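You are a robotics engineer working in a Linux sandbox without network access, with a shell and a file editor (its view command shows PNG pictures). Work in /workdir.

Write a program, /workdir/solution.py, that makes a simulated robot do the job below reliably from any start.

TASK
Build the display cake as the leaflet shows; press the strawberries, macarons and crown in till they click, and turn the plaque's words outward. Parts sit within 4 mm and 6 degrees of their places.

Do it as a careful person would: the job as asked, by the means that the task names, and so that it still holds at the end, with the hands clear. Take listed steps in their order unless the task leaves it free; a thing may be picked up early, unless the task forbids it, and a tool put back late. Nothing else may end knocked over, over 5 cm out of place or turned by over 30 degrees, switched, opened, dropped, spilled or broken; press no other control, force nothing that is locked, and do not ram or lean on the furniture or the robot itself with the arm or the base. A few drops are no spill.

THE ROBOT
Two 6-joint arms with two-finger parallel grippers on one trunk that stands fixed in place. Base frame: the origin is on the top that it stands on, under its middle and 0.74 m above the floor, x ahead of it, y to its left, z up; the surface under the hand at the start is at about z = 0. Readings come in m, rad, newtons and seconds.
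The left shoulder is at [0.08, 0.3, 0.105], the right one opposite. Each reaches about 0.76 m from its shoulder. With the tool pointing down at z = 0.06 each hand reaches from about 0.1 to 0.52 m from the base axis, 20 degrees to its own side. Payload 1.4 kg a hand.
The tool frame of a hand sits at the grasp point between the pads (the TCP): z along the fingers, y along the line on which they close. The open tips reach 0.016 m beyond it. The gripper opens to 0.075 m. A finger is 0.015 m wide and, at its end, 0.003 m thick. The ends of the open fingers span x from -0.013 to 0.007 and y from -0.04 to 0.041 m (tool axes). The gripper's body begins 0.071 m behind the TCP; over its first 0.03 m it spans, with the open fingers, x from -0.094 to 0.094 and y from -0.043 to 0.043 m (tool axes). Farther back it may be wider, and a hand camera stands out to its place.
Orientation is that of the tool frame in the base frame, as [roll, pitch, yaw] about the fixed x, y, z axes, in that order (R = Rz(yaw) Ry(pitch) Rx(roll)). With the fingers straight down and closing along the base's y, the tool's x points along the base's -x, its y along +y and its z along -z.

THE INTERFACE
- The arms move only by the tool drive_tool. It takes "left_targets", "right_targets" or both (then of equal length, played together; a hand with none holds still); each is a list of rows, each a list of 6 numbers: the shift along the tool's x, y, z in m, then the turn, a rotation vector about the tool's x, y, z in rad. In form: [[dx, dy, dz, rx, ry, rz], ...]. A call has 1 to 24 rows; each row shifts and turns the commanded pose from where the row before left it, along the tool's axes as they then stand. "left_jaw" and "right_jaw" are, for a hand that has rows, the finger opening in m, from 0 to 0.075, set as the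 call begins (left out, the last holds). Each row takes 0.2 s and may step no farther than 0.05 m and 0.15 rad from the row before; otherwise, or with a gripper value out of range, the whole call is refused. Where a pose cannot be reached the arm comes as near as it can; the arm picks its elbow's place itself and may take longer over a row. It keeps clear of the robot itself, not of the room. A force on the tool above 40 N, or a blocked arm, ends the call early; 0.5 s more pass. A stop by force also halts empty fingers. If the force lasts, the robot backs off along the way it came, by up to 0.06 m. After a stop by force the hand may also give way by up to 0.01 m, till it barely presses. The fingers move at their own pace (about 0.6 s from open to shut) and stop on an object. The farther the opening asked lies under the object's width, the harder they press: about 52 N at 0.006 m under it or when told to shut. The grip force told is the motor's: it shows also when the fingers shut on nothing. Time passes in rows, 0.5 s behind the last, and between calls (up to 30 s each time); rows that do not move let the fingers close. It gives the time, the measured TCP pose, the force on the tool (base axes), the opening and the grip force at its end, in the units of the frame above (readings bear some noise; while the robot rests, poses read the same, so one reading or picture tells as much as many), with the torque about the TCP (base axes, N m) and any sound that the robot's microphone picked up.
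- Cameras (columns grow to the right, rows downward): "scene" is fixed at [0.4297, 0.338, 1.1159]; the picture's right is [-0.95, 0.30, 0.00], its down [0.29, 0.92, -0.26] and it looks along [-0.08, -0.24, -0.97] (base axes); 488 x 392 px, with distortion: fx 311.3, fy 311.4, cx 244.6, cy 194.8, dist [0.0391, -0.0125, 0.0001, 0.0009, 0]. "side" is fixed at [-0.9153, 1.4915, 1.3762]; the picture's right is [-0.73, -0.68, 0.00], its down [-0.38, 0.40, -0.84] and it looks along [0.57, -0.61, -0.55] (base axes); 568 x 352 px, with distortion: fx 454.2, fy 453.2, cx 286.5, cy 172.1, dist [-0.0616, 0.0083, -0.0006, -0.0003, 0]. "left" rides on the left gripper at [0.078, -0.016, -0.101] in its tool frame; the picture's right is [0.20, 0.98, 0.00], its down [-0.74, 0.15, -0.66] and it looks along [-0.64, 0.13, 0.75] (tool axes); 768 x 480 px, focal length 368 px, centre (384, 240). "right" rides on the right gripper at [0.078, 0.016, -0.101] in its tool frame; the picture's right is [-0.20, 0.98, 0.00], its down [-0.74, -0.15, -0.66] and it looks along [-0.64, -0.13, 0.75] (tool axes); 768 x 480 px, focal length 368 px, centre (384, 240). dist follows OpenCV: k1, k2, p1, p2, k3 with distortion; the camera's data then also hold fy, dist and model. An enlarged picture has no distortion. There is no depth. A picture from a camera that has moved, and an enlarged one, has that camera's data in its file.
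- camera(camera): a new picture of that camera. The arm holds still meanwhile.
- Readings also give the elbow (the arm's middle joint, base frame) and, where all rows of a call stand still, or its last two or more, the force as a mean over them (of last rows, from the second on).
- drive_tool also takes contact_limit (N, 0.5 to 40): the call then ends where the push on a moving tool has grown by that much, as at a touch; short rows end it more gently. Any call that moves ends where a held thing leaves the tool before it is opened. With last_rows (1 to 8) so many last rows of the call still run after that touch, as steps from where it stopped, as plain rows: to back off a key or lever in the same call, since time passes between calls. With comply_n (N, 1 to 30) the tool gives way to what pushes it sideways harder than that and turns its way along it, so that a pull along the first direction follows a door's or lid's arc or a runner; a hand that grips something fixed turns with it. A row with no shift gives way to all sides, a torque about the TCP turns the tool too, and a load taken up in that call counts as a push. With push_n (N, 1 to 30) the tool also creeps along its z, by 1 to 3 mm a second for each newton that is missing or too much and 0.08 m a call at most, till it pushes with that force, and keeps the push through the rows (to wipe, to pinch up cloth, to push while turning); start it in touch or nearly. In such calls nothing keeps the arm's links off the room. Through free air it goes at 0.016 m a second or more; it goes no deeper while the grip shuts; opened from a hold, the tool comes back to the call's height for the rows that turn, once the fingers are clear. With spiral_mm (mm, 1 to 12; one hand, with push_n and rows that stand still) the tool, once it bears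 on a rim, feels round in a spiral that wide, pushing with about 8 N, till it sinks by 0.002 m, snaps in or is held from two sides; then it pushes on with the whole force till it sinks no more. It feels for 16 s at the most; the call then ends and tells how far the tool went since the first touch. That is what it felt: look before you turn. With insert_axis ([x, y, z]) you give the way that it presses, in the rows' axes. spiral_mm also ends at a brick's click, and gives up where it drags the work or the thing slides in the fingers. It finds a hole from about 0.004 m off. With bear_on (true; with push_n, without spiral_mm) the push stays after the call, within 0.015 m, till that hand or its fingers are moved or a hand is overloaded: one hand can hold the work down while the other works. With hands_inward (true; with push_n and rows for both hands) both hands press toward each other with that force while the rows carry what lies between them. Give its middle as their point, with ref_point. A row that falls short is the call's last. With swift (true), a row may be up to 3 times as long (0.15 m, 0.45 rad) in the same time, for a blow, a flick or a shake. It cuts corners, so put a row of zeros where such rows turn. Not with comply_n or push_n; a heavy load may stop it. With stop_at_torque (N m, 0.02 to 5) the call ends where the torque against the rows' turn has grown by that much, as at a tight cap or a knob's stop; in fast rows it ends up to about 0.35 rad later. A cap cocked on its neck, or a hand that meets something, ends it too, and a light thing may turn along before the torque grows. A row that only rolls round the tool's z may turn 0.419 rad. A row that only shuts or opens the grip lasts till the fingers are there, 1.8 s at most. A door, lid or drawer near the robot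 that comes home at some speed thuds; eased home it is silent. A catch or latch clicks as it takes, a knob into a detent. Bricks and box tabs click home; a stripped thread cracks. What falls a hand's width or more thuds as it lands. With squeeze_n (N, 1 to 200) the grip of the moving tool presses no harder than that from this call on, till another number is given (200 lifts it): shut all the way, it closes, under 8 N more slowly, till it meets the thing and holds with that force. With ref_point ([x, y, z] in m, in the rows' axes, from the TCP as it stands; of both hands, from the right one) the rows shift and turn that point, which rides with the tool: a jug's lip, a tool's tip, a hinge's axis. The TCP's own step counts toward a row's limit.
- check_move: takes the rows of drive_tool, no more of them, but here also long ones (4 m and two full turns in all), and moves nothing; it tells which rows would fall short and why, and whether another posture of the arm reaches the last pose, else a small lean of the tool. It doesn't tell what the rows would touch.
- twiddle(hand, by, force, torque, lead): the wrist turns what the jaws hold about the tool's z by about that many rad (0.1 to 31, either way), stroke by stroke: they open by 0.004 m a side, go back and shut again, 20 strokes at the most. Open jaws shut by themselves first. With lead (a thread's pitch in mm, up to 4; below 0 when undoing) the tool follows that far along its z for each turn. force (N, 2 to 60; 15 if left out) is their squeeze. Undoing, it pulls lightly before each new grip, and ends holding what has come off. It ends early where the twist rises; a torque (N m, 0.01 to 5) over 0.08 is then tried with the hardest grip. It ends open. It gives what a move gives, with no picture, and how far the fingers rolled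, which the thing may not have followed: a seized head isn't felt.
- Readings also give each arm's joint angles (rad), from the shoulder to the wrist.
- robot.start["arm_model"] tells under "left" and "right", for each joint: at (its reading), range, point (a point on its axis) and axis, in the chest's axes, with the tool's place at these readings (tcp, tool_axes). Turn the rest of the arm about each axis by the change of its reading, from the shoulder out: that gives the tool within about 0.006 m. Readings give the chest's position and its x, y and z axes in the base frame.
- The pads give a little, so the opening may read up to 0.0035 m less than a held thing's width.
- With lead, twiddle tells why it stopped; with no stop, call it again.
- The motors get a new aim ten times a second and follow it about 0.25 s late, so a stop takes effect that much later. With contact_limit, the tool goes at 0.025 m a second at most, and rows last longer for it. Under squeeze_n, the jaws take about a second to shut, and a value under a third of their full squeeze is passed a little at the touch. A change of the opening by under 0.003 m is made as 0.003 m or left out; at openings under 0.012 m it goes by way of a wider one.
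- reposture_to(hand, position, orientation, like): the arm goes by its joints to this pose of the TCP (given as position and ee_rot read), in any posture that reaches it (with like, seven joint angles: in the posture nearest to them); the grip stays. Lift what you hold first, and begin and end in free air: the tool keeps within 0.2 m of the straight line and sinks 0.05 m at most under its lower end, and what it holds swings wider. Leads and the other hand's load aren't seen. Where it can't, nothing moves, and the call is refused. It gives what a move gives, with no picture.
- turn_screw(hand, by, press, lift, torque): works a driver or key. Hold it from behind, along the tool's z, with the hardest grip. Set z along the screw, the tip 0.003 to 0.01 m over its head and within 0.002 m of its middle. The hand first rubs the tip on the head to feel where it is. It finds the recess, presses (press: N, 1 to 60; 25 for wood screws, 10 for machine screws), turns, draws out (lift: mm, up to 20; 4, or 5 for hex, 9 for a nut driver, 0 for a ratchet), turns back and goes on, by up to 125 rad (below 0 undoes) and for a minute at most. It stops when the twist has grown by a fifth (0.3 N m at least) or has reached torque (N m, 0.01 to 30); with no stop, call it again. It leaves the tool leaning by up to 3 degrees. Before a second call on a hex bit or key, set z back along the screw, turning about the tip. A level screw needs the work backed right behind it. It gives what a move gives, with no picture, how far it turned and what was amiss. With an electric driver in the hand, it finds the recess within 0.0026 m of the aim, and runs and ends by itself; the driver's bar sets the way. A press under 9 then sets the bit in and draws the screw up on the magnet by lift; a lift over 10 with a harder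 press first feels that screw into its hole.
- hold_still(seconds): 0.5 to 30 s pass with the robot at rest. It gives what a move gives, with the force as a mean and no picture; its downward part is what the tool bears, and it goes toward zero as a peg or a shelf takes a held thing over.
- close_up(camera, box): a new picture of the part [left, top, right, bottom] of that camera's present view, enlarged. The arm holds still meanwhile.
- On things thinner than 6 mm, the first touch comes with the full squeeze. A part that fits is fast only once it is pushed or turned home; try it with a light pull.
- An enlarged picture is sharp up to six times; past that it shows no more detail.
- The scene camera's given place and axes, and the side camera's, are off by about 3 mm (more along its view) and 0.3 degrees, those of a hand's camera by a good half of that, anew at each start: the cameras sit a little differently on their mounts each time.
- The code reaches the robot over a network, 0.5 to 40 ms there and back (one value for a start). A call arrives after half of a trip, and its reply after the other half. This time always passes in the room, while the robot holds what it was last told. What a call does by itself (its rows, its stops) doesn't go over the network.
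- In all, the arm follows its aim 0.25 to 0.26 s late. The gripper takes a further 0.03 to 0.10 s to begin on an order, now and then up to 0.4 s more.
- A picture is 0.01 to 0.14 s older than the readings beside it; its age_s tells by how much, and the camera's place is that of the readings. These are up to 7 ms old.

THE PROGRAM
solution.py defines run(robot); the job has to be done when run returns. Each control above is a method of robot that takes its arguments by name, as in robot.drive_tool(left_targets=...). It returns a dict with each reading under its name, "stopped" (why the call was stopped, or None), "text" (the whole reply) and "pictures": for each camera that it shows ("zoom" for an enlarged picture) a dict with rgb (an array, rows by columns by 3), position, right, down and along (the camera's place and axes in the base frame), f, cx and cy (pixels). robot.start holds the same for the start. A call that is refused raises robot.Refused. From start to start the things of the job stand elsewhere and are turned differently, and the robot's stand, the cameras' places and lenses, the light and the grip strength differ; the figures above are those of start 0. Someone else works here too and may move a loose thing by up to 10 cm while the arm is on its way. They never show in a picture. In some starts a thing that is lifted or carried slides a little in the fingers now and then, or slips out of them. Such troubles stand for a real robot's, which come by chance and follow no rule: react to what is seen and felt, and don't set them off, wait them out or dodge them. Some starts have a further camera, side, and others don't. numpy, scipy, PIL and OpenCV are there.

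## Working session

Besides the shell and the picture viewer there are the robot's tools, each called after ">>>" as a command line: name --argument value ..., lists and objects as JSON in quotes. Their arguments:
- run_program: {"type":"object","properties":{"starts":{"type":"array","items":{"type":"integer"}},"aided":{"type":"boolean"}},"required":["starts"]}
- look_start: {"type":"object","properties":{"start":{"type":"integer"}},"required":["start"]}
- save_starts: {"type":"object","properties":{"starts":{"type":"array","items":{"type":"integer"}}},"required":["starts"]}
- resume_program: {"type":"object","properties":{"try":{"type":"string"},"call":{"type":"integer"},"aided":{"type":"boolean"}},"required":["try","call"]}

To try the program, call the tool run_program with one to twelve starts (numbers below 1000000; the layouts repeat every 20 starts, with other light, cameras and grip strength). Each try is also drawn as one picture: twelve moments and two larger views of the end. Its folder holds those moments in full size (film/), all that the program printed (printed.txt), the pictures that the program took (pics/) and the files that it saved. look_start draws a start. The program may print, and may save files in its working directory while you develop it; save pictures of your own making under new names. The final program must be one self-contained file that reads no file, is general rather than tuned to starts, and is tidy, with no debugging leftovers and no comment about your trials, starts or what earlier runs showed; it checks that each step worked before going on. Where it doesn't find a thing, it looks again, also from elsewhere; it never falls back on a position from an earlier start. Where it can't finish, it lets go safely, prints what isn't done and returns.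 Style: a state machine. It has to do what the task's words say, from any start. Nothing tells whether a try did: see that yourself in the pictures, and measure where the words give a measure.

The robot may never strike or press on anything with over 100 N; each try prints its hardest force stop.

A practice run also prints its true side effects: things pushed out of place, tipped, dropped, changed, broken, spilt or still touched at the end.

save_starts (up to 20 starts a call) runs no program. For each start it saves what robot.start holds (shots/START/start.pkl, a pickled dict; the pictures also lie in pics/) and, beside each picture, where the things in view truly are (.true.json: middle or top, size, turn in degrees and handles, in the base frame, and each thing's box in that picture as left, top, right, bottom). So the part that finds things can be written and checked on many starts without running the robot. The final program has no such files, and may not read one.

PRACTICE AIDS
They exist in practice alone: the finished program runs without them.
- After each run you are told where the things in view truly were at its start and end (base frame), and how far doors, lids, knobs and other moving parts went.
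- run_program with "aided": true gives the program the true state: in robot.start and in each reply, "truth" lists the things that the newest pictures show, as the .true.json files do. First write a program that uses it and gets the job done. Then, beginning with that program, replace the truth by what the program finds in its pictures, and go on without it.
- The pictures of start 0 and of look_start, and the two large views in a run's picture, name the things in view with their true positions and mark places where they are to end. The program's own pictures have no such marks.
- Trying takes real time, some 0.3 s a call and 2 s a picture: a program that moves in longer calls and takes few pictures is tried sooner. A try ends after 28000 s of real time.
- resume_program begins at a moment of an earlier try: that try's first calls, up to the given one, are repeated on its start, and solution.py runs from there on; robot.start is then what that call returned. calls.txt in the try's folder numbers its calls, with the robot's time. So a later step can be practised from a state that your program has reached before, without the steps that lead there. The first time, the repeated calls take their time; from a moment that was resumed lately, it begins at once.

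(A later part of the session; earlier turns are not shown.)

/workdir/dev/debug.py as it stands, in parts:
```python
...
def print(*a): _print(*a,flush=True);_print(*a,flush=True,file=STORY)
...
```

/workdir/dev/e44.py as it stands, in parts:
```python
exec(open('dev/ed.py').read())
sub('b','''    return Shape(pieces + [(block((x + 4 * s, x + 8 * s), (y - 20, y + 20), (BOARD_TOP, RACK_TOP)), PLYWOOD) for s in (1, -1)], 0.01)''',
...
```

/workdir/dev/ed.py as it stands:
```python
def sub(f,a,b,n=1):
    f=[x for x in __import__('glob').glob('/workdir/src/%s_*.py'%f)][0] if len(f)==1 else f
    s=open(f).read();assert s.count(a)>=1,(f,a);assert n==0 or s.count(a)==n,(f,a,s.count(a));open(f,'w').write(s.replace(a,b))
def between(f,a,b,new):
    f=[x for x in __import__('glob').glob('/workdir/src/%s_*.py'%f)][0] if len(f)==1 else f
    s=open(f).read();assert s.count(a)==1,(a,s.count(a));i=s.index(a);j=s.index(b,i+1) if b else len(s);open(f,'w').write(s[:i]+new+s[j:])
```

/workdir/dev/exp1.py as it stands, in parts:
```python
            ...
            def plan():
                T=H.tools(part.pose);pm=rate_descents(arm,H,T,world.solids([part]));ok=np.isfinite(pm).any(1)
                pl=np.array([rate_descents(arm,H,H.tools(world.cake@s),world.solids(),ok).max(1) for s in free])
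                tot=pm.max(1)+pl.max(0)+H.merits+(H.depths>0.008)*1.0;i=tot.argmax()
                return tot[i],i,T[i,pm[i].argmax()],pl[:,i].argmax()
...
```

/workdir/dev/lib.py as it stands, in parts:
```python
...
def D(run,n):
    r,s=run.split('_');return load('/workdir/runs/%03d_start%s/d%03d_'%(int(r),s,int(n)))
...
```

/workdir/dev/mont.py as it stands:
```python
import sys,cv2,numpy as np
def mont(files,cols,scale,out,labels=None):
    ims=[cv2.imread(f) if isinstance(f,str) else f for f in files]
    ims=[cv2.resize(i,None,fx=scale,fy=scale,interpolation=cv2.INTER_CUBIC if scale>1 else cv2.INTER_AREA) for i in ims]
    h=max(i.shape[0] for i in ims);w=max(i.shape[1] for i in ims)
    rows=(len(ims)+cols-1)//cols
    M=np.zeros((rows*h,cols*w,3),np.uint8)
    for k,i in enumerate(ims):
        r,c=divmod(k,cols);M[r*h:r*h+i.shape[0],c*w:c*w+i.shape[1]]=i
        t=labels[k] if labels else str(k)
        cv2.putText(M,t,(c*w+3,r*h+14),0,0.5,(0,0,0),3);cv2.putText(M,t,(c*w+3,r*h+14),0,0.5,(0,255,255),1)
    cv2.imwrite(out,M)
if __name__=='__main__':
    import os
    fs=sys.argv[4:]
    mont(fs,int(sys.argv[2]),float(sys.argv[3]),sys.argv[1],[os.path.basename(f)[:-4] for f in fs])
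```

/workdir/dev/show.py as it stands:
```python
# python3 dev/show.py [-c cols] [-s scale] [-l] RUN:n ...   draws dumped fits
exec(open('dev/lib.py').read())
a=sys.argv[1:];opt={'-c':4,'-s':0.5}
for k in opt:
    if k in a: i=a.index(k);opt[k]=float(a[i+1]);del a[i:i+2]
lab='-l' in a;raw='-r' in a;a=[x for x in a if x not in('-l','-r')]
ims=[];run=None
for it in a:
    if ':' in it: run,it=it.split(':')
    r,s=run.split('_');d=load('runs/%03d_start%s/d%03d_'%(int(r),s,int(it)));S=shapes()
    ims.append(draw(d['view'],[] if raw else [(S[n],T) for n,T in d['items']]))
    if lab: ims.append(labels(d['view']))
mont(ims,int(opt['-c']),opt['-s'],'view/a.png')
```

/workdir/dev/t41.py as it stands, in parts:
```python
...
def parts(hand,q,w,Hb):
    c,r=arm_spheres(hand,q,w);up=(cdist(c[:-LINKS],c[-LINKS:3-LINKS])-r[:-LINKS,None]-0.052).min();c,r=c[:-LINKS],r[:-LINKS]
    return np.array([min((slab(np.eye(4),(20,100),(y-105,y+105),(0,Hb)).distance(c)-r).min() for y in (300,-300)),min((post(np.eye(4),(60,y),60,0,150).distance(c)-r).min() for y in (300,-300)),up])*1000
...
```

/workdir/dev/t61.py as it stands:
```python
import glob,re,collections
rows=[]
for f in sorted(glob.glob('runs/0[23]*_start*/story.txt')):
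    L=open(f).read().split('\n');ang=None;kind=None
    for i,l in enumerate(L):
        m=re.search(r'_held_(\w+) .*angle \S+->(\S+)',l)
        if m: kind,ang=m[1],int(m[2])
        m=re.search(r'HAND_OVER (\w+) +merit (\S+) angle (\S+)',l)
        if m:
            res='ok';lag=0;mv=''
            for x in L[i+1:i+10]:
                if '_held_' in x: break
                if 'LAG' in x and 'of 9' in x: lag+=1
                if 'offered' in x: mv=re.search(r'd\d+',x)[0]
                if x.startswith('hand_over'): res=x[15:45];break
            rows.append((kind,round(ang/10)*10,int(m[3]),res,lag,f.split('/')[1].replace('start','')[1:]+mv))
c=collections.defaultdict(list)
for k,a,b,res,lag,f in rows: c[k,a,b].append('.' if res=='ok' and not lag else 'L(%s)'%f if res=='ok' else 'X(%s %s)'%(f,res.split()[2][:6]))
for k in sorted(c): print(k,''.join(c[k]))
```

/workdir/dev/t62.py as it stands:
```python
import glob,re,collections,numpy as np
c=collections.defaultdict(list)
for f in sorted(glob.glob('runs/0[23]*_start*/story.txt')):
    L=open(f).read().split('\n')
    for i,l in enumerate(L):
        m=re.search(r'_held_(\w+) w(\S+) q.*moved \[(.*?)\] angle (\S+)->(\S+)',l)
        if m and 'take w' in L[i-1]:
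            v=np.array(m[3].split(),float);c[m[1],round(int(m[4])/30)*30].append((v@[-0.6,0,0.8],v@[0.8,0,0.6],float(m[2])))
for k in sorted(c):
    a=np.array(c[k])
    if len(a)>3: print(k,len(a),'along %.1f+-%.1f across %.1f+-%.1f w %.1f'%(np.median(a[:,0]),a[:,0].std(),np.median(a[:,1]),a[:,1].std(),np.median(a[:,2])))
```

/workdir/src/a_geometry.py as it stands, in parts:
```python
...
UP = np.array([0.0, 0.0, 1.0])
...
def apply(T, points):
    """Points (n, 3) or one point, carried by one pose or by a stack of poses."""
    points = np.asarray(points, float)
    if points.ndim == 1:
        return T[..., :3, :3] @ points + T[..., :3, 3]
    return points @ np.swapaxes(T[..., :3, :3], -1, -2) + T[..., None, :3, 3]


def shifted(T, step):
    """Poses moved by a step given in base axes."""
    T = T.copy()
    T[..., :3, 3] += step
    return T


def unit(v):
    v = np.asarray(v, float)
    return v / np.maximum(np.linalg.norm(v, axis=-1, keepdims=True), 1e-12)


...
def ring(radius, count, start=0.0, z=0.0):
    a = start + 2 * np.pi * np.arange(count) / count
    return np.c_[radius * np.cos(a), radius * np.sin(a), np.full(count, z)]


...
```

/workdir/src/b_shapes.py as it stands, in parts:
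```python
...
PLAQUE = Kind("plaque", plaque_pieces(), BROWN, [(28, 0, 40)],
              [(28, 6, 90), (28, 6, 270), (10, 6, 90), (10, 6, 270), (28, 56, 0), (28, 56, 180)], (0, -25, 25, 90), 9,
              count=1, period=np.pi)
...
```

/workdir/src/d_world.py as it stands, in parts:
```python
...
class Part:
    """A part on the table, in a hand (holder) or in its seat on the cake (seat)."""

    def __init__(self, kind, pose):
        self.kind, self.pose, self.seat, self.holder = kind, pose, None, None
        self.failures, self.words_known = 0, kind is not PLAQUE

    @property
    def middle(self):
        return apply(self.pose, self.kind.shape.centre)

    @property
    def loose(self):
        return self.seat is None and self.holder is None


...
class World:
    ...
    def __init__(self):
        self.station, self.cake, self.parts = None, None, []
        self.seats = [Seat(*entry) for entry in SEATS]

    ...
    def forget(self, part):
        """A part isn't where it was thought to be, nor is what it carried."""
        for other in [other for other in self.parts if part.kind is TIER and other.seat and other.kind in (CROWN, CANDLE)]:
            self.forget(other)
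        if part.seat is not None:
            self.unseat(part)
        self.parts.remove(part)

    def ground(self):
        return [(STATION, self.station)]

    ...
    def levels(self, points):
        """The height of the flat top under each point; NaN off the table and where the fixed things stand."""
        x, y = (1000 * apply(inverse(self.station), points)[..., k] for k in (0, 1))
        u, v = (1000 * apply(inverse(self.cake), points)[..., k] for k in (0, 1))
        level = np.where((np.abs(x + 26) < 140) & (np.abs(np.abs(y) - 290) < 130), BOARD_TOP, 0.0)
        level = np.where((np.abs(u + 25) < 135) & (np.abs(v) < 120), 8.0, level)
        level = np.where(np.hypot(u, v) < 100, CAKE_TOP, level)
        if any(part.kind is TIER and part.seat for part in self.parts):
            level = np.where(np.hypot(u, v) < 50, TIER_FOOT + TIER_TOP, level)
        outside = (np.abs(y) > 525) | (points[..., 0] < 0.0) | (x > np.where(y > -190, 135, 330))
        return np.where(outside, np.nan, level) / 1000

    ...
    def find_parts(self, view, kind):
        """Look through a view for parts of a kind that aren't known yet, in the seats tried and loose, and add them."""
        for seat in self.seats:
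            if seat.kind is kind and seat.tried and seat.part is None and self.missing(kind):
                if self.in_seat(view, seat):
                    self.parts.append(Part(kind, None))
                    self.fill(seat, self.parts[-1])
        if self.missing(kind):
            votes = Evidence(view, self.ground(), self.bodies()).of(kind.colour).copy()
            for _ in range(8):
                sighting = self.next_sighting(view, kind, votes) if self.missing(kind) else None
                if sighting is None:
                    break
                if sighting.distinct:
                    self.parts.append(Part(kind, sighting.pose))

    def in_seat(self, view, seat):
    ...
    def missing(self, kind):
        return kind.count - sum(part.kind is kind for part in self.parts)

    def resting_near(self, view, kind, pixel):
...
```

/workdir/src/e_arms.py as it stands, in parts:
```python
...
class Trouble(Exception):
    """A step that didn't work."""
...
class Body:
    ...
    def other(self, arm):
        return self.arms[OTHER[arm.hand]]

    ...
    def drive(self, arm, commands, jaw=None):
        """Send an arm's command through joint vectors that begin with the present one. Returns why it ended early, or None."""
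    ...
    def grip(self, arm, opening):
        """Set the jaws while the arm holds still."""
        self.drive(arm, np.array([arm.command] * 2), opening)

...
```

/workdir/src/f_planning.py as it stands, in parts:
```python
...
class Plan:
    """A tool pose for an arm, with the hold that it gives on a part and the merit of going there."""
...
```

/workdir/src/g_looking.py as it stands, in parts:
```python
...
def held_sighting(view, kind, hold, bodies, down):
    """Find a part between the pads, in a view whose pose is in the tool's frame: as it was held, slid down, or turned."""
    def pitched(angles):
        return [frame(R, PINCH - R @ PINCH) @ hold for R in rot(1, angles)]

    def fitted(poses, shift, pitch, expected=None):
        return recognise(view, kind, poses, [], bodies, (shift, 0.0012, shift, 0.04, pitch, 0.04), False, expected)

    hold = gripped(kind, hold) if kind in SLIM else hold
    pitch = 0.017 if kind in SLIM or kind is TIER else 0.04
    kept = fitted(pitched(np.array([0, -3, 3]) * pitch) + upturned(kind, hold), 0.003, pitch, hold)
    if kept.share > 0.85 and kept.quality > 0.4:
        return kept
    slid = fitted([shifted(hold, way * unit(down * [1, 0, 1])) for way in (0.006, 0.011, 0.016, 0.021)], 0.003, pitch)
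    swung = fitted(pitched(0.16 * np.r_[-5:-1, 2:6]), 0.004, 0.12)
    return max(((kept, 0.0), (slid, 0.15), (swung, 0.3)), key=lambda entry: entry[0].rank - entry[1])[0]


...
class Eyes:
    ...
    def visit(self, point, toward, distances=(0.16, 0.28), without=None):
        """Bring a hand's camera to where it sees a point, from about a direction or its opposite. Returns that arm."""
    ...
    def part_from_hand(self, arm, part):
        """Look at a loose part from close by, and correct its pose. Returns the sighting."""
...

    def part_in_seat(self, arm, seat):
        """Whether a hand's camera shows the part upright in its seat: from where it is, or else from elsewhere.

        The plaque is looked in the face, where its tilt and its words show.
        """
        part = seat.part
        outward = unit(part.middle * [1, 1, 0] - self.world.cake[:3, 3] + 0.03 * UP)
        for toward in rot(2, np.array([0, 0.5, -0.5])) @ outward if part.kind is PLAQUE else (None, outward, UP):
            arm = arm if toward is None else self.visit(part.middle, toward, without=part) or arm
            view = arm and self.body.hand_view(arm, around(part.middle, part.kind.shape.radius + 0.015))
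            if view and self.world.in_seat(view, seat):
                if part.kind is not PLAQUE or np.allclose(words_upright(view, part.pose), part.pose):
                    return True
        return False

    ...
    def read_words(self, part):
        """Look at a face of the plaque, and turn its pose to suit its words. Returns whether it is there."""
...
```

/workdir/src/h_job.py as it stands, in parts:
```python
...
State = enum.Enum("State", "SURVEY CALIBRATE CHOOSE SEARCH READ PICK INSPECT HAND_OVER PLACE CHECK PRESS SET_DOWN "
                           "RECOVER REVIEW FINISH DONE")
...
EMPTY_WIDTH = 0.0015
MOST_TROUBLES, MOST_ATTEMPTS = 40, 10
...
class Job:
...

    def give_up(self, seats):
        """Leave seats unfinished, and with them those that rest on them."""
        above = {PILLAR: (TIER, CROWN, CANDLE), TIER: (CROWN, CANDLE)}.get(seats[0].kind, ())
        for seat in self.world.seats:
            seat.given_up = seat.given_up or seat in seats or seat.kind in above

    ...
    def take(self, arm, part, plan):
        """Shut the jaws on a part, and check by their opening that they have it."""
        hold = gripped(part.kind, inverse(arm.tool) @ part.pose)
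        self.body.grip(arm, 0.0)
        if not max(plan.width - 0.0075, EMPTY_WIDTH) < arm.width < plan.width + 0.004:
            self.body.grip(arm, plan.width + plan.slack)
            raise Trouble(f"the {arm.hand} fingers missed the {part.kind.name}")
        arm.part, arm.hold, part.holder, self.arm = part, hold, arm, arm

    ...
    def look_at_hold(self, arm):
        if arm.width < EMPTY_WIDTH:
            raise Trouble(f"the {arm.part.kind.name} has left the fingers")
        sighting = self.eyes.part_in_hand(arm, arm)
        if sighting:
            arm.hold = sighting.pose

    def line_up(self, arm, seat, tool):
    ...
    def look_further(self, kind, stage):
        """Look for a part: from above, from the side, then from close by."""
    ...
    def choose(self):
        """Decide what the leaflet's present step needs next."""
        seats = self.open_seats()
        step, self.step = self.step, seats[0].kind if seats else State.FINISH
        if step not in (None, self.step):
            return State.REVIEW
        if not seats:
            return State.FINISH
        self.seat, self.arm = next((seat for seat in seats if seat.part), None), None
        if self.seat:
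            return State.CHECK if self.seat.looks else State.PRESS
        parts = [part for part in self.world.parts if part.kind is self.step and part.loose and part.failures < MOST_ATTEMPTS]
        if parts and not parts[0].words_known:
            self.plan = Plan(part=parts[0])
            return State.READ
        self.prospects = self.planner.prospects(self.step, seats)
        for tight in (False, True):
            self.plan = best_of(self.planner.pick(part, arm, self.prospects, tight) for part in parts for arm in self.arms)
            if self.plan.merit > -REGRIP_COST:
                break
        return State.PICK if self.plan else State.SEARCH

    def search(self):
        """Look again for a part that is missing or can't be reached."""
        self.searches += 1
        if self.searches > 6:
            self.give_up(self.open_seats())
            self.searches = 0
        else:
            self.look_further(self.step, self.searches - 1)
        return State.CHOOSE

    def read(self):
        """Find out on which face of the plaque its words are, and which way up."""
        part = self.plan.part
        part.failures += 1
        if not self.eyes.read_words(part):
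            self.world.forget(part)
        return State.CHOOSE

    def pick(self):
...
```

```bash
cd /workdir && sed -n '/^class Body/,$p' src/e_arms.py; grep -n -B8 -A6 "passed its limit" runs/030_start1018/log.txt | cut -c1-420
```

```text
class Body:
    """The robot: moves both arms and takes pictures."""

    def __init__(self, robot):
        self.robot = robot
        self.arms = {hand: Arm(hand, robot.start) for hand in HANDS}
        self.clicks = 0

    def other(self, arm):
        return self.arms[OTHER[arm.hand]]

    def note(self, reply):
        for arm in self.arms.values():
            arm.update(reply)
        return self.listen(reply)

    def listen(self, reply):
        sounds = reply["text"].partition("heard:")[2].partition("\n")[0]
        self.clicks += "snap" in sounds or "click" in sounds
        return reply

    def drive(self, arm, commands, jaw=None):
        """Send an arm's command through joint vectors that begin with the present one. Returns why it ended early, or None."""
        arguments = arm.targets(commands)
        if jaw is not None and (jaw == 0 or abs(jaw - arm.width) > 0.002):
            arguments[arm.hand + "_jaw"] = float(np.clip(jaw, 0, FULL_OPENING))
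        reply = self.note(self.robot.drive_tool(**arguments))
        arm.command = commands[-1]
        stopped = reply["stopped"] or ("the arm can't go there" if "out of reach" in reply["text"] else None)
        if stopped:
            arm.halt()
        return stopped

    def follow(self, arm, path, jaw=None, leeway=0.025):
        """Move an arm along a path of joint vectors, one row for each; in free air it has to arrive within leeway."""
        for first in range(0, len(path), MOST_ROWS):
            chunk, before = path[first:first + MOST_ROWS], arm.read
            commands, steps = arm.commands(chunk)
            if "short by" in self.listen(self.robot.check_move(**arm.targets(commands)))["text"]:
                raise Barred(f"the {arm.hand} arm may not go there")
            stopped = self.drive(arm, commands, None if first else jaw)
            if stopped:
                raise Trouble(f"the {arm.hand} arm was stopped: {stopped}")
            arm.aim = chunk[-1]
            held_up = not arm.touching and np.linalg.norm((arm.tool - arm.tool_at(arm.aim))[:3, 3]) > leeway * (1 + arm.doubt)
            arm.touching = arm.touching or held_up
            arm.arrive(before, steps)
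            if held_up:
                arm.retreat = arm.tool if arm.retreat is None else arm.retreat
                raise Trouble(f"the {arm.hand} hand has met something")

    def bear_down(self, arm, point, forces):
        """Press straight down at a point of the tool with growing forces, till something clicks, then ease off.

        Returns the least height that the tool came to.
        """
        rest, lean, clicks, deepest = arm.command, leaning(arm.hand, arm.q, point), self.clicks, arm.tool[2, 3]
        room = np.where(lean > 0, JOINT_HIGH - rest, rest - JOINT_LOW)
        most = min(MOST_LEAN / np.abs(lean).max(), *room / (np.abs(lean) + 1e-9))
        for force in sorted({min(force, most) for force in forces}) + [0.0]:
            if self.clicks > clicks and force:
                continue
            goal = rest + force * lean
            stopped = self.drive(arm, np.linspace(arm.command, goal, int(np.abs(goal - arm.command).max() / 0.04) + 3))
            deepest = min(deepest, arm.tool[2, 3])
            if stopped:
                break
        return deepest

    def rows(self, arm, corners, step):
        """Joint vectors along straight joint moves through the corners, eased at each, at most step (m) apart."""
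        rows, start = [], arm.origin
        for corner in corners:
            fine = rows_between(arm.tool_at(np.linspace(start, corner, 21)))
            length = 20 * max(np.linalg.norm(fine[:, :3], axis=1).max(), np.linalg.norm(fine[:, 3:], axis=1).max() / 3)
            strides = np.ones(1)
            while length * strides.max() / strides.sum() > step:
                ramp = np.arange(1, len(strides) + 2)
                strides = np.minimum(np.minimum(ramp, 0.8 * ramp[::-1]), 2.4)
            rows += list(start + np.outer(np.cumsum(strides) / strides.sum(), corner - start))
            start = corner
        return np.array(rows)

    def travel(self, arm, corners, jaw=None):
        """Move an arm through free air along a list of corners."""
        self.follow(arm, self.rows(arm, corners, 0.038), jaw)

    def straight_path(self, arm, goal, step):
        """Joint vectors that take a tool straight to a pose, gently at the end, and which of them it can reach."""
        start = arm.tool_at(arm.origin)
        change = difference(goal, start)
        count = int(max(np.linalg.norm(change[:3]), np.linalg.norm(change[3:]) / 6) / step) + 1
        shares = np.r_[np.arange(1, count) / count, 1 - 0.25 / count, 1] if count > 1 else [1.0]
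        path = arm.joints(np.array([nudged(start, change * share) for share in shares]))
        return path, np.logical_and.accumulate(arm.room(path) > -0.03)

    def line(self, arm, goal, step=0.012, jaw=None):
        path, reachable = self.straight_path(arm, goal, step)
        if not reachable.all():
            raise Barred("a straight move is out of reach")
        self.follow(arm, path, jaw, 0.009)

    def settle(self, arm, goal, tolerance=0.001, tries=2, point=(0, 0, 0), weights=(1, 1, 1)):
        """Nudge a tool till a point of it is where a pose would have it. Small misses are left to the wrist alone."""
        with contextlib.suppress(Barred):
            for _ in range(tries):
                miss = (apply(goal, point) - apply(arm.tool, point)) * weights
                if np.linalg.norm(miss) > 0.003:
                    self.line(arm, goal, 0.006)
                elif np.linalg.norm(miss) > tolerance:
                    turns = 0.01 * np.eye(6)[3:5]
                    effects = (apply(arm.tool_at(arm.q + turns), point) - apply(arm.tool, point)) * weights
                    self.follow(arm, [arm.q + np.linalg.solve(effects @ effects.T + 2e-7 * np.eye(2), effects @ miss) @ turns])

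    def touch(self, arm):
        """From here on the tool may bear on something, so moves count from its aim, not from where it is."""
        arm.touching, arm.aim = True, arm.q

    def withdraw(self, arm):
        """Draw a tool straight back towards its retreat, if it has one."""
        retreat, arm.retreat = arm.retreat, None
        try:
            if retreat is not None:
                path, reachable = self.straight_path(arm, retreat, 0.012)
                if reachable.any():
                    self.follow(arm, path[reachable])
        finally:
            arm.touching = False

    def grip(self, arm, opening):
        """Set the jaws while the arm holds still."""
        self.drive(arm, np.array([arm.command] * 2), opening)

    def picture(self, camera, pose=None, points=None):
        """A new picture; with the camera's pose and some points, an enlarged one that shows these points."""
        if points is None:
            return self.listen(self.robot.camera(camera=camera))["pictures"][camera]
        whole = self.robot.start["pictures"][camera]
        size = np.array(whole["rgb"].shape[1::-1])
        local = apply(inverse(pose), points)
        pixels = local[:, :2] / np.maximum(local[:, 2:], 0.02) * whole["f"] + [whole["cx"], whole["cy"]]
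        low, high = np.clip(pixels.min(0), 0, size), np.clip(pixels.max(0), 0, size)
        half = size / 2 * np.clip(((high - low) / size).max(), 1 / 6, 0.98)
        middle = np.clip((low + high) / 2, half, size - half)
        box = [int(k) for k in np.r_[middle - half, middle + half]]
        return self.listen(self.robot.close_up(camera=camera, box=box))["pictures"]["zoom"]

    def hand_view(self, arm, points=None):
        picture = self.picture(arm.hand, arm.camera, points)
        pose = arm.camera @ inverse(arm.read_mount) @ inverse(forward(arm.hand, arm.read)) @ camera_pose(picture)
        return View(picture, pose, arm.white, hand_bodies(arm.tool, arm.width))
1750-every row is in reach
1751-drive_tool {'left_targets': 1}
1752-t: 1020.5 | left_position: [0.2515, 0.3197, 0.0836] | left_force: [1.7, 0.2, 1.4] | left_moment: [0.07, 0.08, -0.01] | left_grip_width: 0.0191 | left_finger_force: 0.1 | right_position: [0.1241, -0.6192, 0.3051] | right_force: [1.4, 0.3, 1.4] | right_moment: [0.06, 0.02, -0.04] | right_grip_width: 0.0217 | right_finger_force: 0.0 | left joints allow a turn about the tool's z of: [0.175, -4.014]
1753-check_move {'left_targets': 5}
1754-every row is in reach
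1755-drive_tool {'left_targets': 5}
1756-t: 1022.0 | left_position: [0.2515, 0.3164, 0.0461] | left_force: [-0.6, 0.2, 1.2] | left_moment: [0.0, 0.03, -0.06] | left_grip_width: 0.0191 | left_finger_force: 0.1 | right_position: [0.1241, -0.6192, 0.3051] | right_force: [1.8, -0.6, 2.2] | right_moment: [0.06, 0.0, -0.02] | right_grip_width: 0.0217 | right_finger_force: 0.1 | left joints allow a turn about the tool's z of: [0.349, -4.014]
1757-drive_tool {'left_targets': 1, 'left_jaw': 0.0}
1758:t: 1022.9 | left_position: [0.2504, 0.3162, 0.0469] | left_force: [0.1, 0.3, -0.2] | left_mean force: [0.11, 1.6, 4.25] | left_moment: [0.01, -0.01, 0.05] | left_grip_width: 0.007 | left_finger_force: 0.1 | right_position: [0.1248, -0.619, 0.3052] | right_force: [0.8, 0.5, 0.3] | right_mean force: [1.42, 0.01, 2.42] | right_moment: [-0.01, -0.02, 0.03] | right_grip_width: 0.0217 | right_finger_force: 0.0 | left 
1759-check_move {'left_targets': 5}
1760-every row is in reach
1761-drive_tool {'left_targets': 5}
1762-t: 1024.4 | left_position: [0.2521, 0.317, 0.0917] | left_force: [-0.9, 0.3, -3.1] | left_moment: [-0.03, -0.06, 0.04] | left_grip_width: 0.007 | left_finger_force: 0.1 | right_position: [0.1247, -0.619, 0.3052] | right_force: [0.8, 0.0, -1.4] | right_moment: [0.01, 0.01, -0.01] | right_grip_width: 0.0217 | right_finger_force: 0.0 | left joints allow a turn about the tool's z of: [0.175, -4.189] | stops so far: 
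1763-check_move {'left_targets': 20}
1764-every row is in reach
```

```bash
cd /workdir && ls runs/030_start1018 | grep -v '^d[0-9]' ; grep -h -o "stops so far.*" runs/030_start1018/log.txt | tail -1 | cut -c1-200; for f in runs/0[12]*/log.txt runs/03*/log.txt; do x=$(grep -h -o "stops so far.*" $f | tail -1 | cut -c1-120); [ -n "$x" ] && echo $f $x; done; python3 dev/t62.py; python3 dev/t61.py | cut -c1-330
```

```text
calls.txt
film
film.png
log.txt
pics
printed.txt
solution.py
story.txt
stops so far: 1, the hardest at 40 N
runs/011_start0/log.txt stops so far: 1
runs/012_start0/log.txt stops so far: 1, the hardest at 43 N
runs/019_start24/log.txt stops so far: 1
runs/023_start20/log.txt stops so far: 1, the hardest at 42 N
runs/025_start21/log.txt stops so far: 1
runs/030_start1018/log.txt stops so far: 1, the hardest at 40 N
('candle', 30) 79 along -0.3+-1.1 across -0.5+-0.7 w 7.0
('candle', 60) 12 along -1.7+-0.9 across -0.7+-0.7 w 7.0
('crown', 30) 19 along -1.1+-1.1 across -0.4+-0.7 w 28.8
('macaron', -120) 4 along 0.6+-1.2 across 0.2+-0.6 w 36.0
('macaron', 0) 22 along 1.0+-1.0 across 0.4+-0.6 w 36.6
('macaron', 30) 68 along 1.0+-0.9 across 0.2+-0.8 w 36.7
('macaron', 60) 5 along -1.1+-0.6 across -0.4+-0.7 w 36.3
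('pillar', -90) 5 along 0.2+-1.0 across 0.2+-1.0 w 16.5
('pillar', -60) 4 along 0.4+-0.6 across 0.1+-0.5 w 16.4
('pillar', 30) 81 along 0.1+-0.8 across 0.0+-0.7 w 16.6
('pillar', 90) 5 along -0.6+-0.5 across 0.6+-0.4 w 16.3
('pillar', 120) 4 along 0.3+-0.9 across 0.3+-1.8 w 16.2
('plaque', 0) 16 along 0.0+-0.5 across -0.2+-0.5 w 5.1
('plaque', 30) 18 along -0.0+-3.2 across -0.5+-4.2 w 5.1
('strawberry', -150) 6 along -0.1+-0.8 across -0.2+-0.5 w 28.1
('strawberry', -120) 41 along -0.5+-1.7 across -0.4+-0.8 w 28.5
('strawberry', 0) 20 along -0.0+-1.0 across -0.4+-0.6 w 28.4
('strawberry', 30) 49 along -0.2+-1.0 across -0.3+-0.5 w 28.2
('strawberry', 60) 18 along -0.5+-0.9 across -0.4+-0.6 w 28.1
('strawberry', 90) 11 along -1.5+-1.2 across -0.7+-1.0 w 28.2
('strawberry', 150) 17 along 0.1+-2.7 across -0.4+-0.6 w 28.3
('tier', 30) 23 along -0.3+-0.9 across -0.9+-0.6 w 24.8
('crown', -110, 30) .
('crown', -100, 40) X(21_23d111 doesn')X(21_23d116 doesn').
('macaron', -180, 10) .
('macaron', -180, 20) .
('macaron', -170, 10) .
('macaron', -160, 20) .
('macaron', -160, 30) .
('macaron', -120, 10) .
('macaron', -120, 20) .
('macaron', -110, 20) ..
('pillar', -100, 30) ..
('pillar', -90, 20) ..
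('pillar', -80, 20) .
('pillar', -80, 30) .
('pillar', -70, 20) ..
('pillar', -70, 30) .
('pillar', -60, 40) .
('pillar', 90, 20) L(30_1001d094)
('pillar', 90, 30) L(30_1006d089)
('pillar', 100, 20) .
('pillar', 100, 30) .
('pillar', 100, 40) .
('pillar', 110, 20) .
('pillar', 110, 30) ...
('plaque', -80, 20) .
('plaque', 90, 20) L(25_21d041)
('strawberry', -140, 10) .....
('strawberry', -140, 20) .
('strawberry', -140, 30) .
('strawberry', -130, 10) .......
('strawberry', -130, 20) .....
('strawberry', -120, 10) .......
('strawberry', -120, 20) ..........
('strawberry', -120, 30) ....
('strawberry', -110, 20) ...
('strawberry', -110, 30) ...
('strawberry', -110, 40) .
('strawberry', -70, 20) X(30_1016d060 missed)
('strawberry', 120, 40) X(21_24 was)
('strawberry', 140, 20) .X(30_1018d020 missed)X(30_1018d025 has).
('strawberry', 140, 30) ..X(30_1016d030 has)X(30_1016d035 missed)X(30_1016d040 has)
('strawberry', 150, 20) ........
('strawberry', 150, 30) ..
('strawberry', 160, 30) ..
```

```bash
cd /workdir && cat > dev/e45.py <<'EOF'
exec(open('dev/ed.py').read())
sub('d','''    """A part on the table, in a hand (holder) or in its seat on the cake (seat)."""
''','''    """A part on the table, in a hand (holder) or in its seat on the cake (seat).

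    A doubtful one may be something else that looks like it, so the search for its kind goes on.
    """
''')
sub('d','''        self.failures, self.words_known = 0, kind is not PLAQUE
''','''        self.failures, self.doubtful, self.words_known = 0, False, kind is not PLAQUE
''')
sub('d','''        self.station, self.cake, self.parts = None, None, []
''','''        self.station, self.cake, self.parts, self.refuted = None, None, [], []
''')
sub('d','''    def ground(self):
''','''    def refute(self, part):
        """A close look has shown no such part."""
        self.refuted.append(part)
        self.forget(part)

    def add(self, part):
        """Note a part that was sighted, if it is on the table; it is doubtful where close looks have found none before."""
        denials = sum(other.kind is part.kind and np.linalg.norm(other.middle - part.middle) < 0.015 for other in self.refuted)
        part.doubtful, part.failures = denials > 0, 2 * denials
        if np.isfinite(self.levels(part.middle + ring(0.012, 8))).any():
            self.parts.append(part)

    def ground(self):
''')
sub('d','np.where(y > -190, 135, 330)','np.where(y > -190, 135, 310)')
sub('d','''                    self.parts.append(Part(kind, sighting.pose))
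''','''                    self.add(Part(kind, sighting.pose))
''')
sub('d','''        return kind.count - sum(part.kind is kind for part in self.parts)
''','''        return max(kind.count - sum(part.kind is kind and not part.doubtful for part in self.parts), 0)
''')
sub('g','''    if kept.share > 0.85 and kept.quality > 0.4:
''','''    ray = unit(apply(hold, kind.shape.centre) - view.eye)
    if ray @ hold[:3, 2] > 0.95:  # seen from its foot, a part shows little of its distance
        kept.pose = shifted(kept.pose, ray * (ray @ (apply(hold, kind.shape.centre) - apply(kept.pose, kind.shape.centre))))
    if kept.share > 0.85 and kept.quality > 0.4:
''')
sub('g','''        if sighting:
            about_face = ''','''        if sighting:
            part.doubtful = False
            about_face = ''')
sub('h','''        else:
            self.look_further(self.step, self.searches - 1)
''','''        else:
            for part in self.world.parts:
                part.doubtful = part.doubtful or (part.kind is self.step and part.loose)
            self.look_further(self.step, self.searches - 1)
''')
sub('h','''        if not self.eyes.read_words(part):
            self.world.forget(part)
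''','''        if not self.eyes.read_words(part):
            self.world.refute(part)
''')
sub('h','''                self.world.forget(part)
                raise Trouble(f"the {part.kind.name} isn't where it was")
''','''                self.world.refute(part)
                raise Trouble(f"the {part.kind.name} isn't where it was")
''')
sub('e','''        """Set the jaws while the arm holds still."""
        self.drive(arm, np.array([arm.command] * 2), opening)
''','''        """Set the jaws while the arm holds still; once more if a stop halts them. Returns whether they weren't halted."""
        return any(not self.drive(arm, np.array([arm.command] * 2), opening) for _ in range(2))
''')
sub('h','''        self.body.grip(arm, 0.0)
        if not max(plan.width - 0.0075, EMPTY_WIDTH) < arm.width < plan.width + 0.004:
''','''        if not (self.body.grip(arm, 0.0) and max(plan.width - 0.0075, EMPTY_WIDTH) < arm.width < plan.width + 0.004):
''')
EOF
python3 dev/e45.py && awk 'length>130{print FILENAME": "FNR}' src/*.py; grep -n "missing(" src/*.py; sed -n '/def hand_over/,+3p' src/h_job.py; grep -n -B3 -A12 "missed the pillar" runs/030_start1016/story.txt | cut -c1-230 | head -70
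```

```text
src/d_world.py:212:            if seat.kind is kind and seat.tried and seat.part is None and self.missing(kind):
src/d_world.py:216:        if self.missing(kind):
src/d_world.py:219:                sighting = self.next_sighting(view, kind, votes) if self.missing(kind) else None
src/d_world.py:242:    def missing(self, kind):
src/g_looking.py:205:        missing = self.world.missing(kind)
src/g_looking.py:212:                if self.world.missing(kind) < missing:
src/h_job.py:126:        elif stage % 3 == 2 and self.world.missing(kind):
src/h_job.py:146:            if self.world.missing(kind) and self.step is None:
    def hand_over(self):
        """Pass the part to the other hand, which finds it with its own camera."""
        plan, body, giver = self.plan, self.body, self.arm
        taker, part, back = plan.arm, giver.part, frame(p=-STANDOFF * UP)
169-[ 768] PICK right pillar tilt 9 at [ 434. -385.   44.] merit -0.2 angle 20 w 15 tool tilt 14 cpu 3.5
170-[ 780] d102_look_pillar q0.50 sh0.87 moved [-6.2  5.8  3.1] turned 11 TRUE err [-0.2 -1.   1.4] tilt 2/3
171-[ 782]    LAG right [-4.7  0.6  4.6] of 9.0 sag [  0.8  11.1  -2.3 -13.4  -0.9  -1.9] lead [-2.3 17.3 -6.1 -9.2  2.4  6.7]
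172:pick: the right fingers missed the pillar
173-[ 788] REVIEW
174-[ 798] resurvey  {} cake [349.1  21.4] tilts ca0 ca0 ca0 ca0 pl0 pi5 pi5 pi87 cr1 pi1
175-[ 798] PICK right pillar tilt 5 at [ 333. -332.   45.] merit -0.2 angle 20 w 15 tool tilt 20 cpu 3.8
176-[ 810] d106_look_pillar q0.66 sh0.89 moved [-3.   3.3  2. ] turned 5 TRUE err [-1.4 -1.4  1.2] tilt 0/0
177-[ 815]    take w 14.3 F [-1.6 -0.3 -0.5] shift [-0.   0.2 -0.1] sag [ 6.1  5.2 -8.7 -9.1 -0.5  0.6] lead [-0.5  8.9 -9.6 -4.2 -4.8  4.2]
178-[ 816] d107_held_pillar w14.3 q0.47 sh0.89 moved [-0.   0.  -0.2] angle 20->20 side 0.3 TRUE err [-1.4 -0.6  1.8] tilt 1/0
179-[ 816] PLACE right seat 10 merit -0.6 angle 20 w 16 tool tilt 20 cpu 0.4
180-[ 820] d108_seat sh 0.96 n 83 [ 0.6 -1.  -0.2 -0.7 -2.5  2.5]
181-[ 820] d109_held_pillar w14.3 q-0.09 sh0.83 moved [-0.8 -0.   0.3] angle 20->20 side 0.1 TRUE err [-0.7 -0.4 -0.1] tilt 0/0
182-[ 822] d110_seat sh 0.86 n 83 [ 0.5 -1.1 -0.1 -1.4 -1.4 -0.5]
183-[ 822] d111_held_pillar w14.3 NONE q-0.13 sh0.80 moved [-0.2 -0.4  0.1] angle 20->20 side -0.1 TRUE err [-0.8 -0.7 -0.5] tilt 0/0
184-[ 830]    bear 5N 0.7, 8N 0.2, 4N 0.3
```

```bash
cd /workdir && cat > dev/e46.py <<'EOF'
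exec(open('dev/ed.py').read())
sub('h','''            for part in self.world.parts:
                part.doubtful = part.doubtful or (part.kind is self.step and part.loose)
''','''            for part in self.loose_parts():
                self.eyes.verify(part)
''')
sub('h','''    def give_up(self, seats):
''','''    def loose_parts(self):
        """The loose parts of the leaflet's present step that aren't given up."""
        return [part for part in self.world.parts if part.kind is self.step and part.loose and part.failures < MOST_ATTEMPTS]

    def give_up(self, seats):
''')
between('h','''        parts = [part for part in self.world.parts if part.kind is self.step and part.loose''','''        self.prospects = self.planner.prospects''','''        parts = [part for part in self.loose_parts() if part.words_known]
        if self.loose_parts() and not parts:
            self.plan = Plan(part=min(self.loose_parts(), key=lambda part: part.failures))
            return State.READ
''')
sub('g','''    def part_in_seat(self, arm, seat):
''','''    def verify(self, part):
        """Take a close look at a loose part; it is left in doubt where no hand's camera gets a view of it."""
        arm, part.doubtful = self.visit(part.middle, UP, without=part), True
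        if arm and not self.part_from_hand(arm, part):
            self.world.refute(part)

    def part_in_seat(self, arm, seat):
''')
EOF
python3 dev/e46.py && awk 'length>130{print FILENAME": "FNR}' src/*.py; sed -n '/    def choose/,/    def pick/p' src/h_job.py; sed -n 150,174p runs/030_start1016/story.txt | cut -c1-200; sed -n 184,260p runs/030_start1016/story.txt | grep -v "seat\|bear\|lower\|held" | cut -c1-200
```

```text
    def choose(self):
        """Decide what the leaflet's present step needs next."""
        seats = self.open_seats()
        step, self.step = self.step, seats[0].kind if seats else State.FINISH
        if step not in (None, self.step):
            return State.REVIEW
        if not seats:
            return State.FINISH
        self.seat, self.arm = next((seat for seat in seats if seat.part), None), None
        if self.seat:
            return State.CHECK if self.seat.looks else State.PRESS
        parts = [part for part in self.loose_parts() if part.words_known]
        if self.loose_parts() and not parts:
            self.plan = Plan(part=min(self.loose_parts(), key=lambda part: part.failures))
            return State.READ
        self.prospects = self.planner.prospects(self.step, seats)
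        for tight in (False, True):
            self.plan = best_of(self.planner.pick(part, arm, self.prospects, tight) for part in parts for arm in self.arms)
            if self.plan.merit > -REGRIP_COST:
                break
        return State.PICK if self.plan else State.SEARCH

    def search(self):
        """Look again for a part that is missing or can't be reached."""
        self.searches += 1
        if self.searches > 6:
            self.give_up(self.open_seats())
            self.searches = 0
        else:
            for part in self.loose_parts():
                self.eyes.verify(part)
            self.look_further(self.step, self.searches - 1)
        return State.CHOOSE

    def read(self):
        """Find out on which face of the plaque its words are, and which way up."""
        part = self.plan.part
        part.failures += 1
        if not self.eyes.read_words(part):
            self.world.refute(part)
        return State.CHOOSE

    def pick(self):
[ 698]    lower True [ 0.4 -0.3  1.8  5.1  2.   4.9]
[ 700]    >> heard: snap
[ 701]    bear 6N 1.8, 10N 0.9, 16N -0.1*, 4N 0.8
[ 704] PICK right macaron tilt 39 at [351. 186.  23.] merit -9.0 angle 30 w 38 tool tilt 21 cpu 1.4
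[ 726] d092_look_macaron q0.92 sh0.86 moved [-8.  -0.9  3.4] turned 39 TRUE err [-0.3  0.1  1.8] tilt 2/0
[ 732] d093_look_macaron q0.89 sh0.88 moved [-2.7 -0.7 -0.7] turned 2 TRUE err [-3.  -0.5  1. ] tilt 1/0
[ 738]    take w 37.0 F [1.9 5.5 0.3] shift [ 0.4 -0.7  0. ] sag [ -3.7   5.2 -17.    3.6  -0.2  -3.9] lead [ -5.1 -13.6   5.3  -4.    5.5   2.4]
[ 740] d094_held_macaron w37.0 q0.69 sh0.84 moved [-0.2 -0.4  2.6] angle 40->39 side -0.7 TRUE err [0.2 0.4 0. ] tilt 0/0
[ 740] PLACE right seat 7 merit -2.4 angle 39 w 39 tool tilt 39 cpu 0.6
[ 744] d095_seat sh 0.97 n 89 [-0.1 -1.4 -1.  -3.4  2.4  1.4]
[ 744] d096_held_macaron w37.0 q0.65 sh0.73 moved [ 0.2 -0.4  0.3] angle 39->39 side -0.3 TRUE err [-1.2 -0.4 -1.1] tilt 0/1
[ 746] d097_seat sh 0.93 n 87 [-0.5 -0.9 -0.3 -3.8  4.7  0.5]
[ 746] d098_held_macaron w37.0 q0.63 sh0.77 moved [-0.5  0.3  0. ] angle 39->39 side -0.4 TRUE err [-1.2 -1.1 -0.3] tilt 0/1
[ 752]    bear 4N 1.3, 7N 0.8, 4N 1.1
[ 752]    lower True [  1.2  -0.7   1.1 -10.    0.9   6.3]
[ 756]    >> heard: snap
[ 757]    bear 4N 1.1, 12N 0.7, 16N 0.1, 20N -0.6, 24N -6.7*, 2N 0.2
[ 760] REVIEW
[ 768] resurvey  {} cake [349.2  21.5] tilts ca0 ca0 ca0 ca0 pl0 pi5 pi5 pi87 pi9 cr1
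[ 768] PICK right pillar tilt 9 at [ 434. -385.   44.] merit -0.2 angle 20 w 15 tool tilt 14 cpu 3.5
[ 780] d102_look_pillar q0.50 sh0.87 moved [-6.2  5.8  3.1] turned 11 TRUE err [-0.2 -1.   1.4] tilt 2/3
[ 782]    LAG right [-4.7  0.6  4.6] of 9.0 sag [  0.8  11.1  -2.3 -13.4  -0.9  -1.9] lead [-2.3 17.3 -6.1 -9.2  2.4  6.7]
pick: the right fingers missed the pillar
[ 788] REVIEW
[ 798] resurvey  {} cake [349.1  21.4] tilts ca0 ca0 ca0 ca0 pl0 pi5 pi5 pi87 cr1 pi1
[ 834] d112_check_pillar True q0.21 sh0.80 [ 0. -0.  0. -7.  3. 12.] nominal TRUE err [-1.   1.1 -0.5] tilt 0/0
[ 834] PICK right pillar tilt 5 at [ 454. -306.   45.] merit -0.4 angle 30 w 18 tool tilt 30 cpu 2.9
[ 840] d113_look_pillar q0.88 sh0.90 moved [-2.6  2.1  1.6] turned 5 TRUE err [-1.4 -1.3  0.3] tilt 0/0
[ 846]    take w 16.8 F [-0.5  0.5  0.8] shift [0.  0.1 0. ] sag [  3.2   7.  -10.2  -6.3   1.3   2.2] lead [-0.4  9.2  8.5 -8.1  5.3  5.7]
[ 864] d119_check_pillar True q0.14 sh0.90 [ 1.  0.  0.  0. -0.  4.] nominal TRUE err [-1.4  0.4 -0.5] tilt 0/0
[ 864] PICK right pillar tilt 1 at [ 521. -335.   35.] merit -0.5 angle 30 w 18 tool tilt 29 cpu 1.5
[ 870] d120_look_pillar q0.78 sh0.97 moved [-14.4  12.6  12. ] turned 1 TRUE err [-2.5 -1.2  1.2] tilt 1/0
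[ 871] d121_look_pillar q0.88 sh0.96 moved [-1.2  0.4  0.4] turned 1 TRUE err [-3.6 -0.8  1.6] tilt 1/0
[ 876]    take w 16.5 F [0.9 0.2 0.8] shift [ 0.1 -0.1 -0.3] sag [ 2.7  3.4 -3.9 -4.8 -3.3 -1.2] lead [  5.2  10.6   7.8 -14.1  -7.5   3.4]
[ 893] d127_check_pillar True q0.44 sh0.93 [  2.  -1.   1.   3.  -3. -30.] nominal TRUE err [-2.4 -0.3 -0.5] tilt 0/0
[ 893] SEARCH
[ 903] resurvey {'behind': True} {} cake [349.2  21.4] tilts ca0 ca0 ca0 ca0 pl0 pi87 cr1
[ 903] SEARCH
[ 911] resurvey ('side',) {} cake [349.2  21.4] tilts ca0 ca0 ca0 ca0 pl0 pi87 cr1
[ 911] SEARCH
[ 911] SEARCH
[ 911] resurvey {'behind': True} {} cake [349.   21.5] tilts ca0 ca0 ca0 ca0 pl0 pi87 cr1
[ 911] SEARCH
[ 911] resurvey ('side',) {} cake [349.   21.5] tilts ca0 ca0 ca0 ca0 pl0 pi87 cr1
[ 911] SEARCH
[ 911] SEARCH
[ 911] REVIEW
[ 911] resurvey  {} cake [349.   21.5] tilts ca0 ca0 ca0 ca0 pl0 pi87 cr1
[ 911] READ
[ 934] d143_look_plaque q0.06 sh0.85 moved [-2.7 -4.7 -2.9] turned 1 TRUE err [-3.8 -4.3 -2.9] tilt 1/0
[ 934] d144_words True
[ 934] PICK left plaque tilt 1 at [250. 340.  27.] merit -5.7 angle 10 w 6 tool tilt 10 cpu 0.2
[ 938] d145_look_plaque q0.15 sh0.76 moved [-0.6  0.6  0.1] turned 0 TRUE err [-4.4 -3.7 -2.8] tilt 1/0
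[ 942]    take w 5.0 F [ 1.8 -0.4  1.6] shift [ 0.  -0.3 -0.4] sag [-1.6  1.3  1.8  1.1  0.8  3.8] lead [ 2.9 11.8  9.2 -7.7 -6.4  3.8]
[ 969] d151_check_plaque True q0.33 sh0.89 [ 1.  1.  1.  8. 19. -8.] nominal TRUE err [-2.2 -0.6  0. ] tilt 0/0
[ 969] REVIEW
[ 978] resurvey  {} cake [349.1  21.5] tilts ca0 ca0 ca0 ca0 pi87 cr1
[ 978] FINISH
[ 982] DONE
Not done: pillar, tier, crown, candle, candle, candle, candle
```

```bash
cd /workdir && cat > dev/t63.py <<'EOF'
exec(open('dev/lib.py').read())
for n in (1,2,3,99,100,101,102,103,104,105):
    d=D('30_1016',n)
    print(n,[(np.round(t['centre'],3).tolist(),t['tilt']) for t in d['truth'] if 'pillar' in t['name']])
EOF
python3 dev/t63.py; python3 dev/show.py -c 2 -s 1 30_1016:100 102 104; grep -A1 "^drive_tool" runs/030_start1016/log.txt | grep -B1 -E "^t: 7(7[6-9]|8[0-9])\." | sed 's/left_position.*left_finger_force: [-0-9.]*//' | cut -c1-260
```

```text
1 [([0.513, -0.311, 0.046], 0), ([0.335, -0.318, 0.046], 0), ([0.456, -0.293, 0.046], 0), ([0.433, -0.367, 0.046], 0)]
2 [([0.513, -0.311, 0.046], 0), ([0.335, -0.318, 0.046], 0), ([0.456, -0.293, 0.046], 0), ([0.433, -0.367, 0.046], 0)]
3 [([0.513, -0.311, 0.046], 0), ([0.335, -0.318, 0.046], 0), ([0.456, -0.293, 0.046], 0), ([0.433, -0.367, 0.046], 0)]
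99 [([0.513, -0.311, 0.046], 0), ([0.335, -0.318, 0.046], 0), ([0.456, -0.293, 0.046], 0), ([0.433, -0.367, 0.046], 0)]
100 [([0.513, -0.311, 0.046], 0), ([0.335, -0.318, 0.046], 0), ([0.456, -0.293, 0.046], 0), ([0.433, -0.367, 0.046], 0)]
101 [([0.513, -0.311, 0.046], 0), ([0.335, -0.318, 0.046], 0), ([0.456, -0.293, 0.046], 0), ([0.433, -0.367, 0.046], 0)]
102 [([0.513, -0.311, 0.046], 0), ([0.335, -0.318, 0.046], 0), ([0.456, -0.293, 0.046], 0), ([0.432, -0.368, 0.046], 3)]
103 [([0.513, -0.311, 0.046], 0), ([0.335, -0.318, 0.046], 0), ([0.456, -0.293, 0.046], 0), ([0.449, -0.328, 0.019], 90)]
104 [([0.513, -0.311, 0.046], 0), ([0.335, -0.318, 0.046], 0), ([0.456, -0.293, 0.046], 0), ([0.449, -0.328, 0.019], 90)]
105 [([0.513, -0.311, 0.046], 0), ([0.335, -0.318, 0.046], 0), ([0.456, -0.293, 0.046], 0), ([0.449, -0.328, 0.019], 90)]
drive_tool {'right_targets': 18, 'right_jaw': 0.027999999999999997}
t: 779.9 |  | right_position: [0.4371, -0.3777, 0.0855] | right_force: [0.2, 0.8, 2.9] | right_moment: [0.01, -0.01, 0.0] | right_grip_width: 0.028 | right_finger_force: 0.1 | right joints allow a turn about the tool's z of: [3.84, -0.349]
--
drive_tool {'right_targets': 4}
t: 781.7 |  | right_position: [0.4289, -0.3673, 0.0836] | right_force: [-4.9, 2.7, 1.1] | right_moment: [-0.02, -0.06, 0.04] | right_grip_width: 0.028 | right_finger_force: 0.7 | right joints allow a turn about the tool's z of: [3.665, -0.349]
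--
drive_tool {'right_targets': 5}
t: 783.3 |  | right_position: [0.4334, -0.3681, 0.0386] | right_force: [0.2, -0.5, 1.4] | right_moment: [0.06, 0.05, 0.01] | right_grip_width: 0.028 | right_finger_force: 0.1 | right joints allow a turn about the tool's z of: [3.665, -0.349]
--
drive_tool {'right_targets': 1}
t: 784.0 |  | right_position: [0.4318, -0.366, 0.0405] | right_force: [0.2, 0.1, -2.3] | right_moment: [0.0, -0.02, -0.06] | right_grip_width: 0.028 | right_finger_force: 0.0 | right joints allow a turn about the tool's z of: [3.665, -0.349]
--
drive_tool {'right_targets': 1}
t: 784.8 |  | right_position: [0.4344, -0.366, 0.0434] | right_force: [-0.7, -0.1, -3.0] | right_moment: [0.03, -0.01, 0.04] | right_grip_width: 0.028 | right_finger_force: 0.1 | right joints allow a turn about the tool's z of: [3.665, -0.349]
drive_tool {'right_targets': 1, 'right_jaw': 0.0}
t: 785.7 |  | right_position: [0.436, -0.3659, 0.0447] | right_force: [1.0, 0.5, -0.8] | right_mean force: [1.31, -0.89, -1.31] | right_moment: [0.0, 0.0, 0.0] | right_grip_width: 0.0 | right_finger_force: 38.6 | right joints allow a turn about the tool's z of
drive_tool {'right_targets': 1, 'right_jaw': 0.027999999999999997}
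t: 786.6 |  | right_position: [0.4364, -0.3659, 0.0456] | right_force: [1.3, -0.1, 0.5] | right_mean force: [2.2, -0.86, -0.15] | right_moment: [-0.08, 0.03, 0.02] | right_grip_width: 0.028 | right_finger_force: 0.1 | right joints allow a turn about the tool's
--
drive_tool {'right_targets': 5}
t: 788.1 |  | right_position: [0.4332, -0.3689, 0.0875] | right_force: [-2.1, 1.4, -2.6] | right_moment: [-0.04, -0.03, -0.03] | right_grip_width: 0.028 | right_finger_force: 0.1 | right joints allow a turn about the tool's z of: [3.665, -0.349]
```

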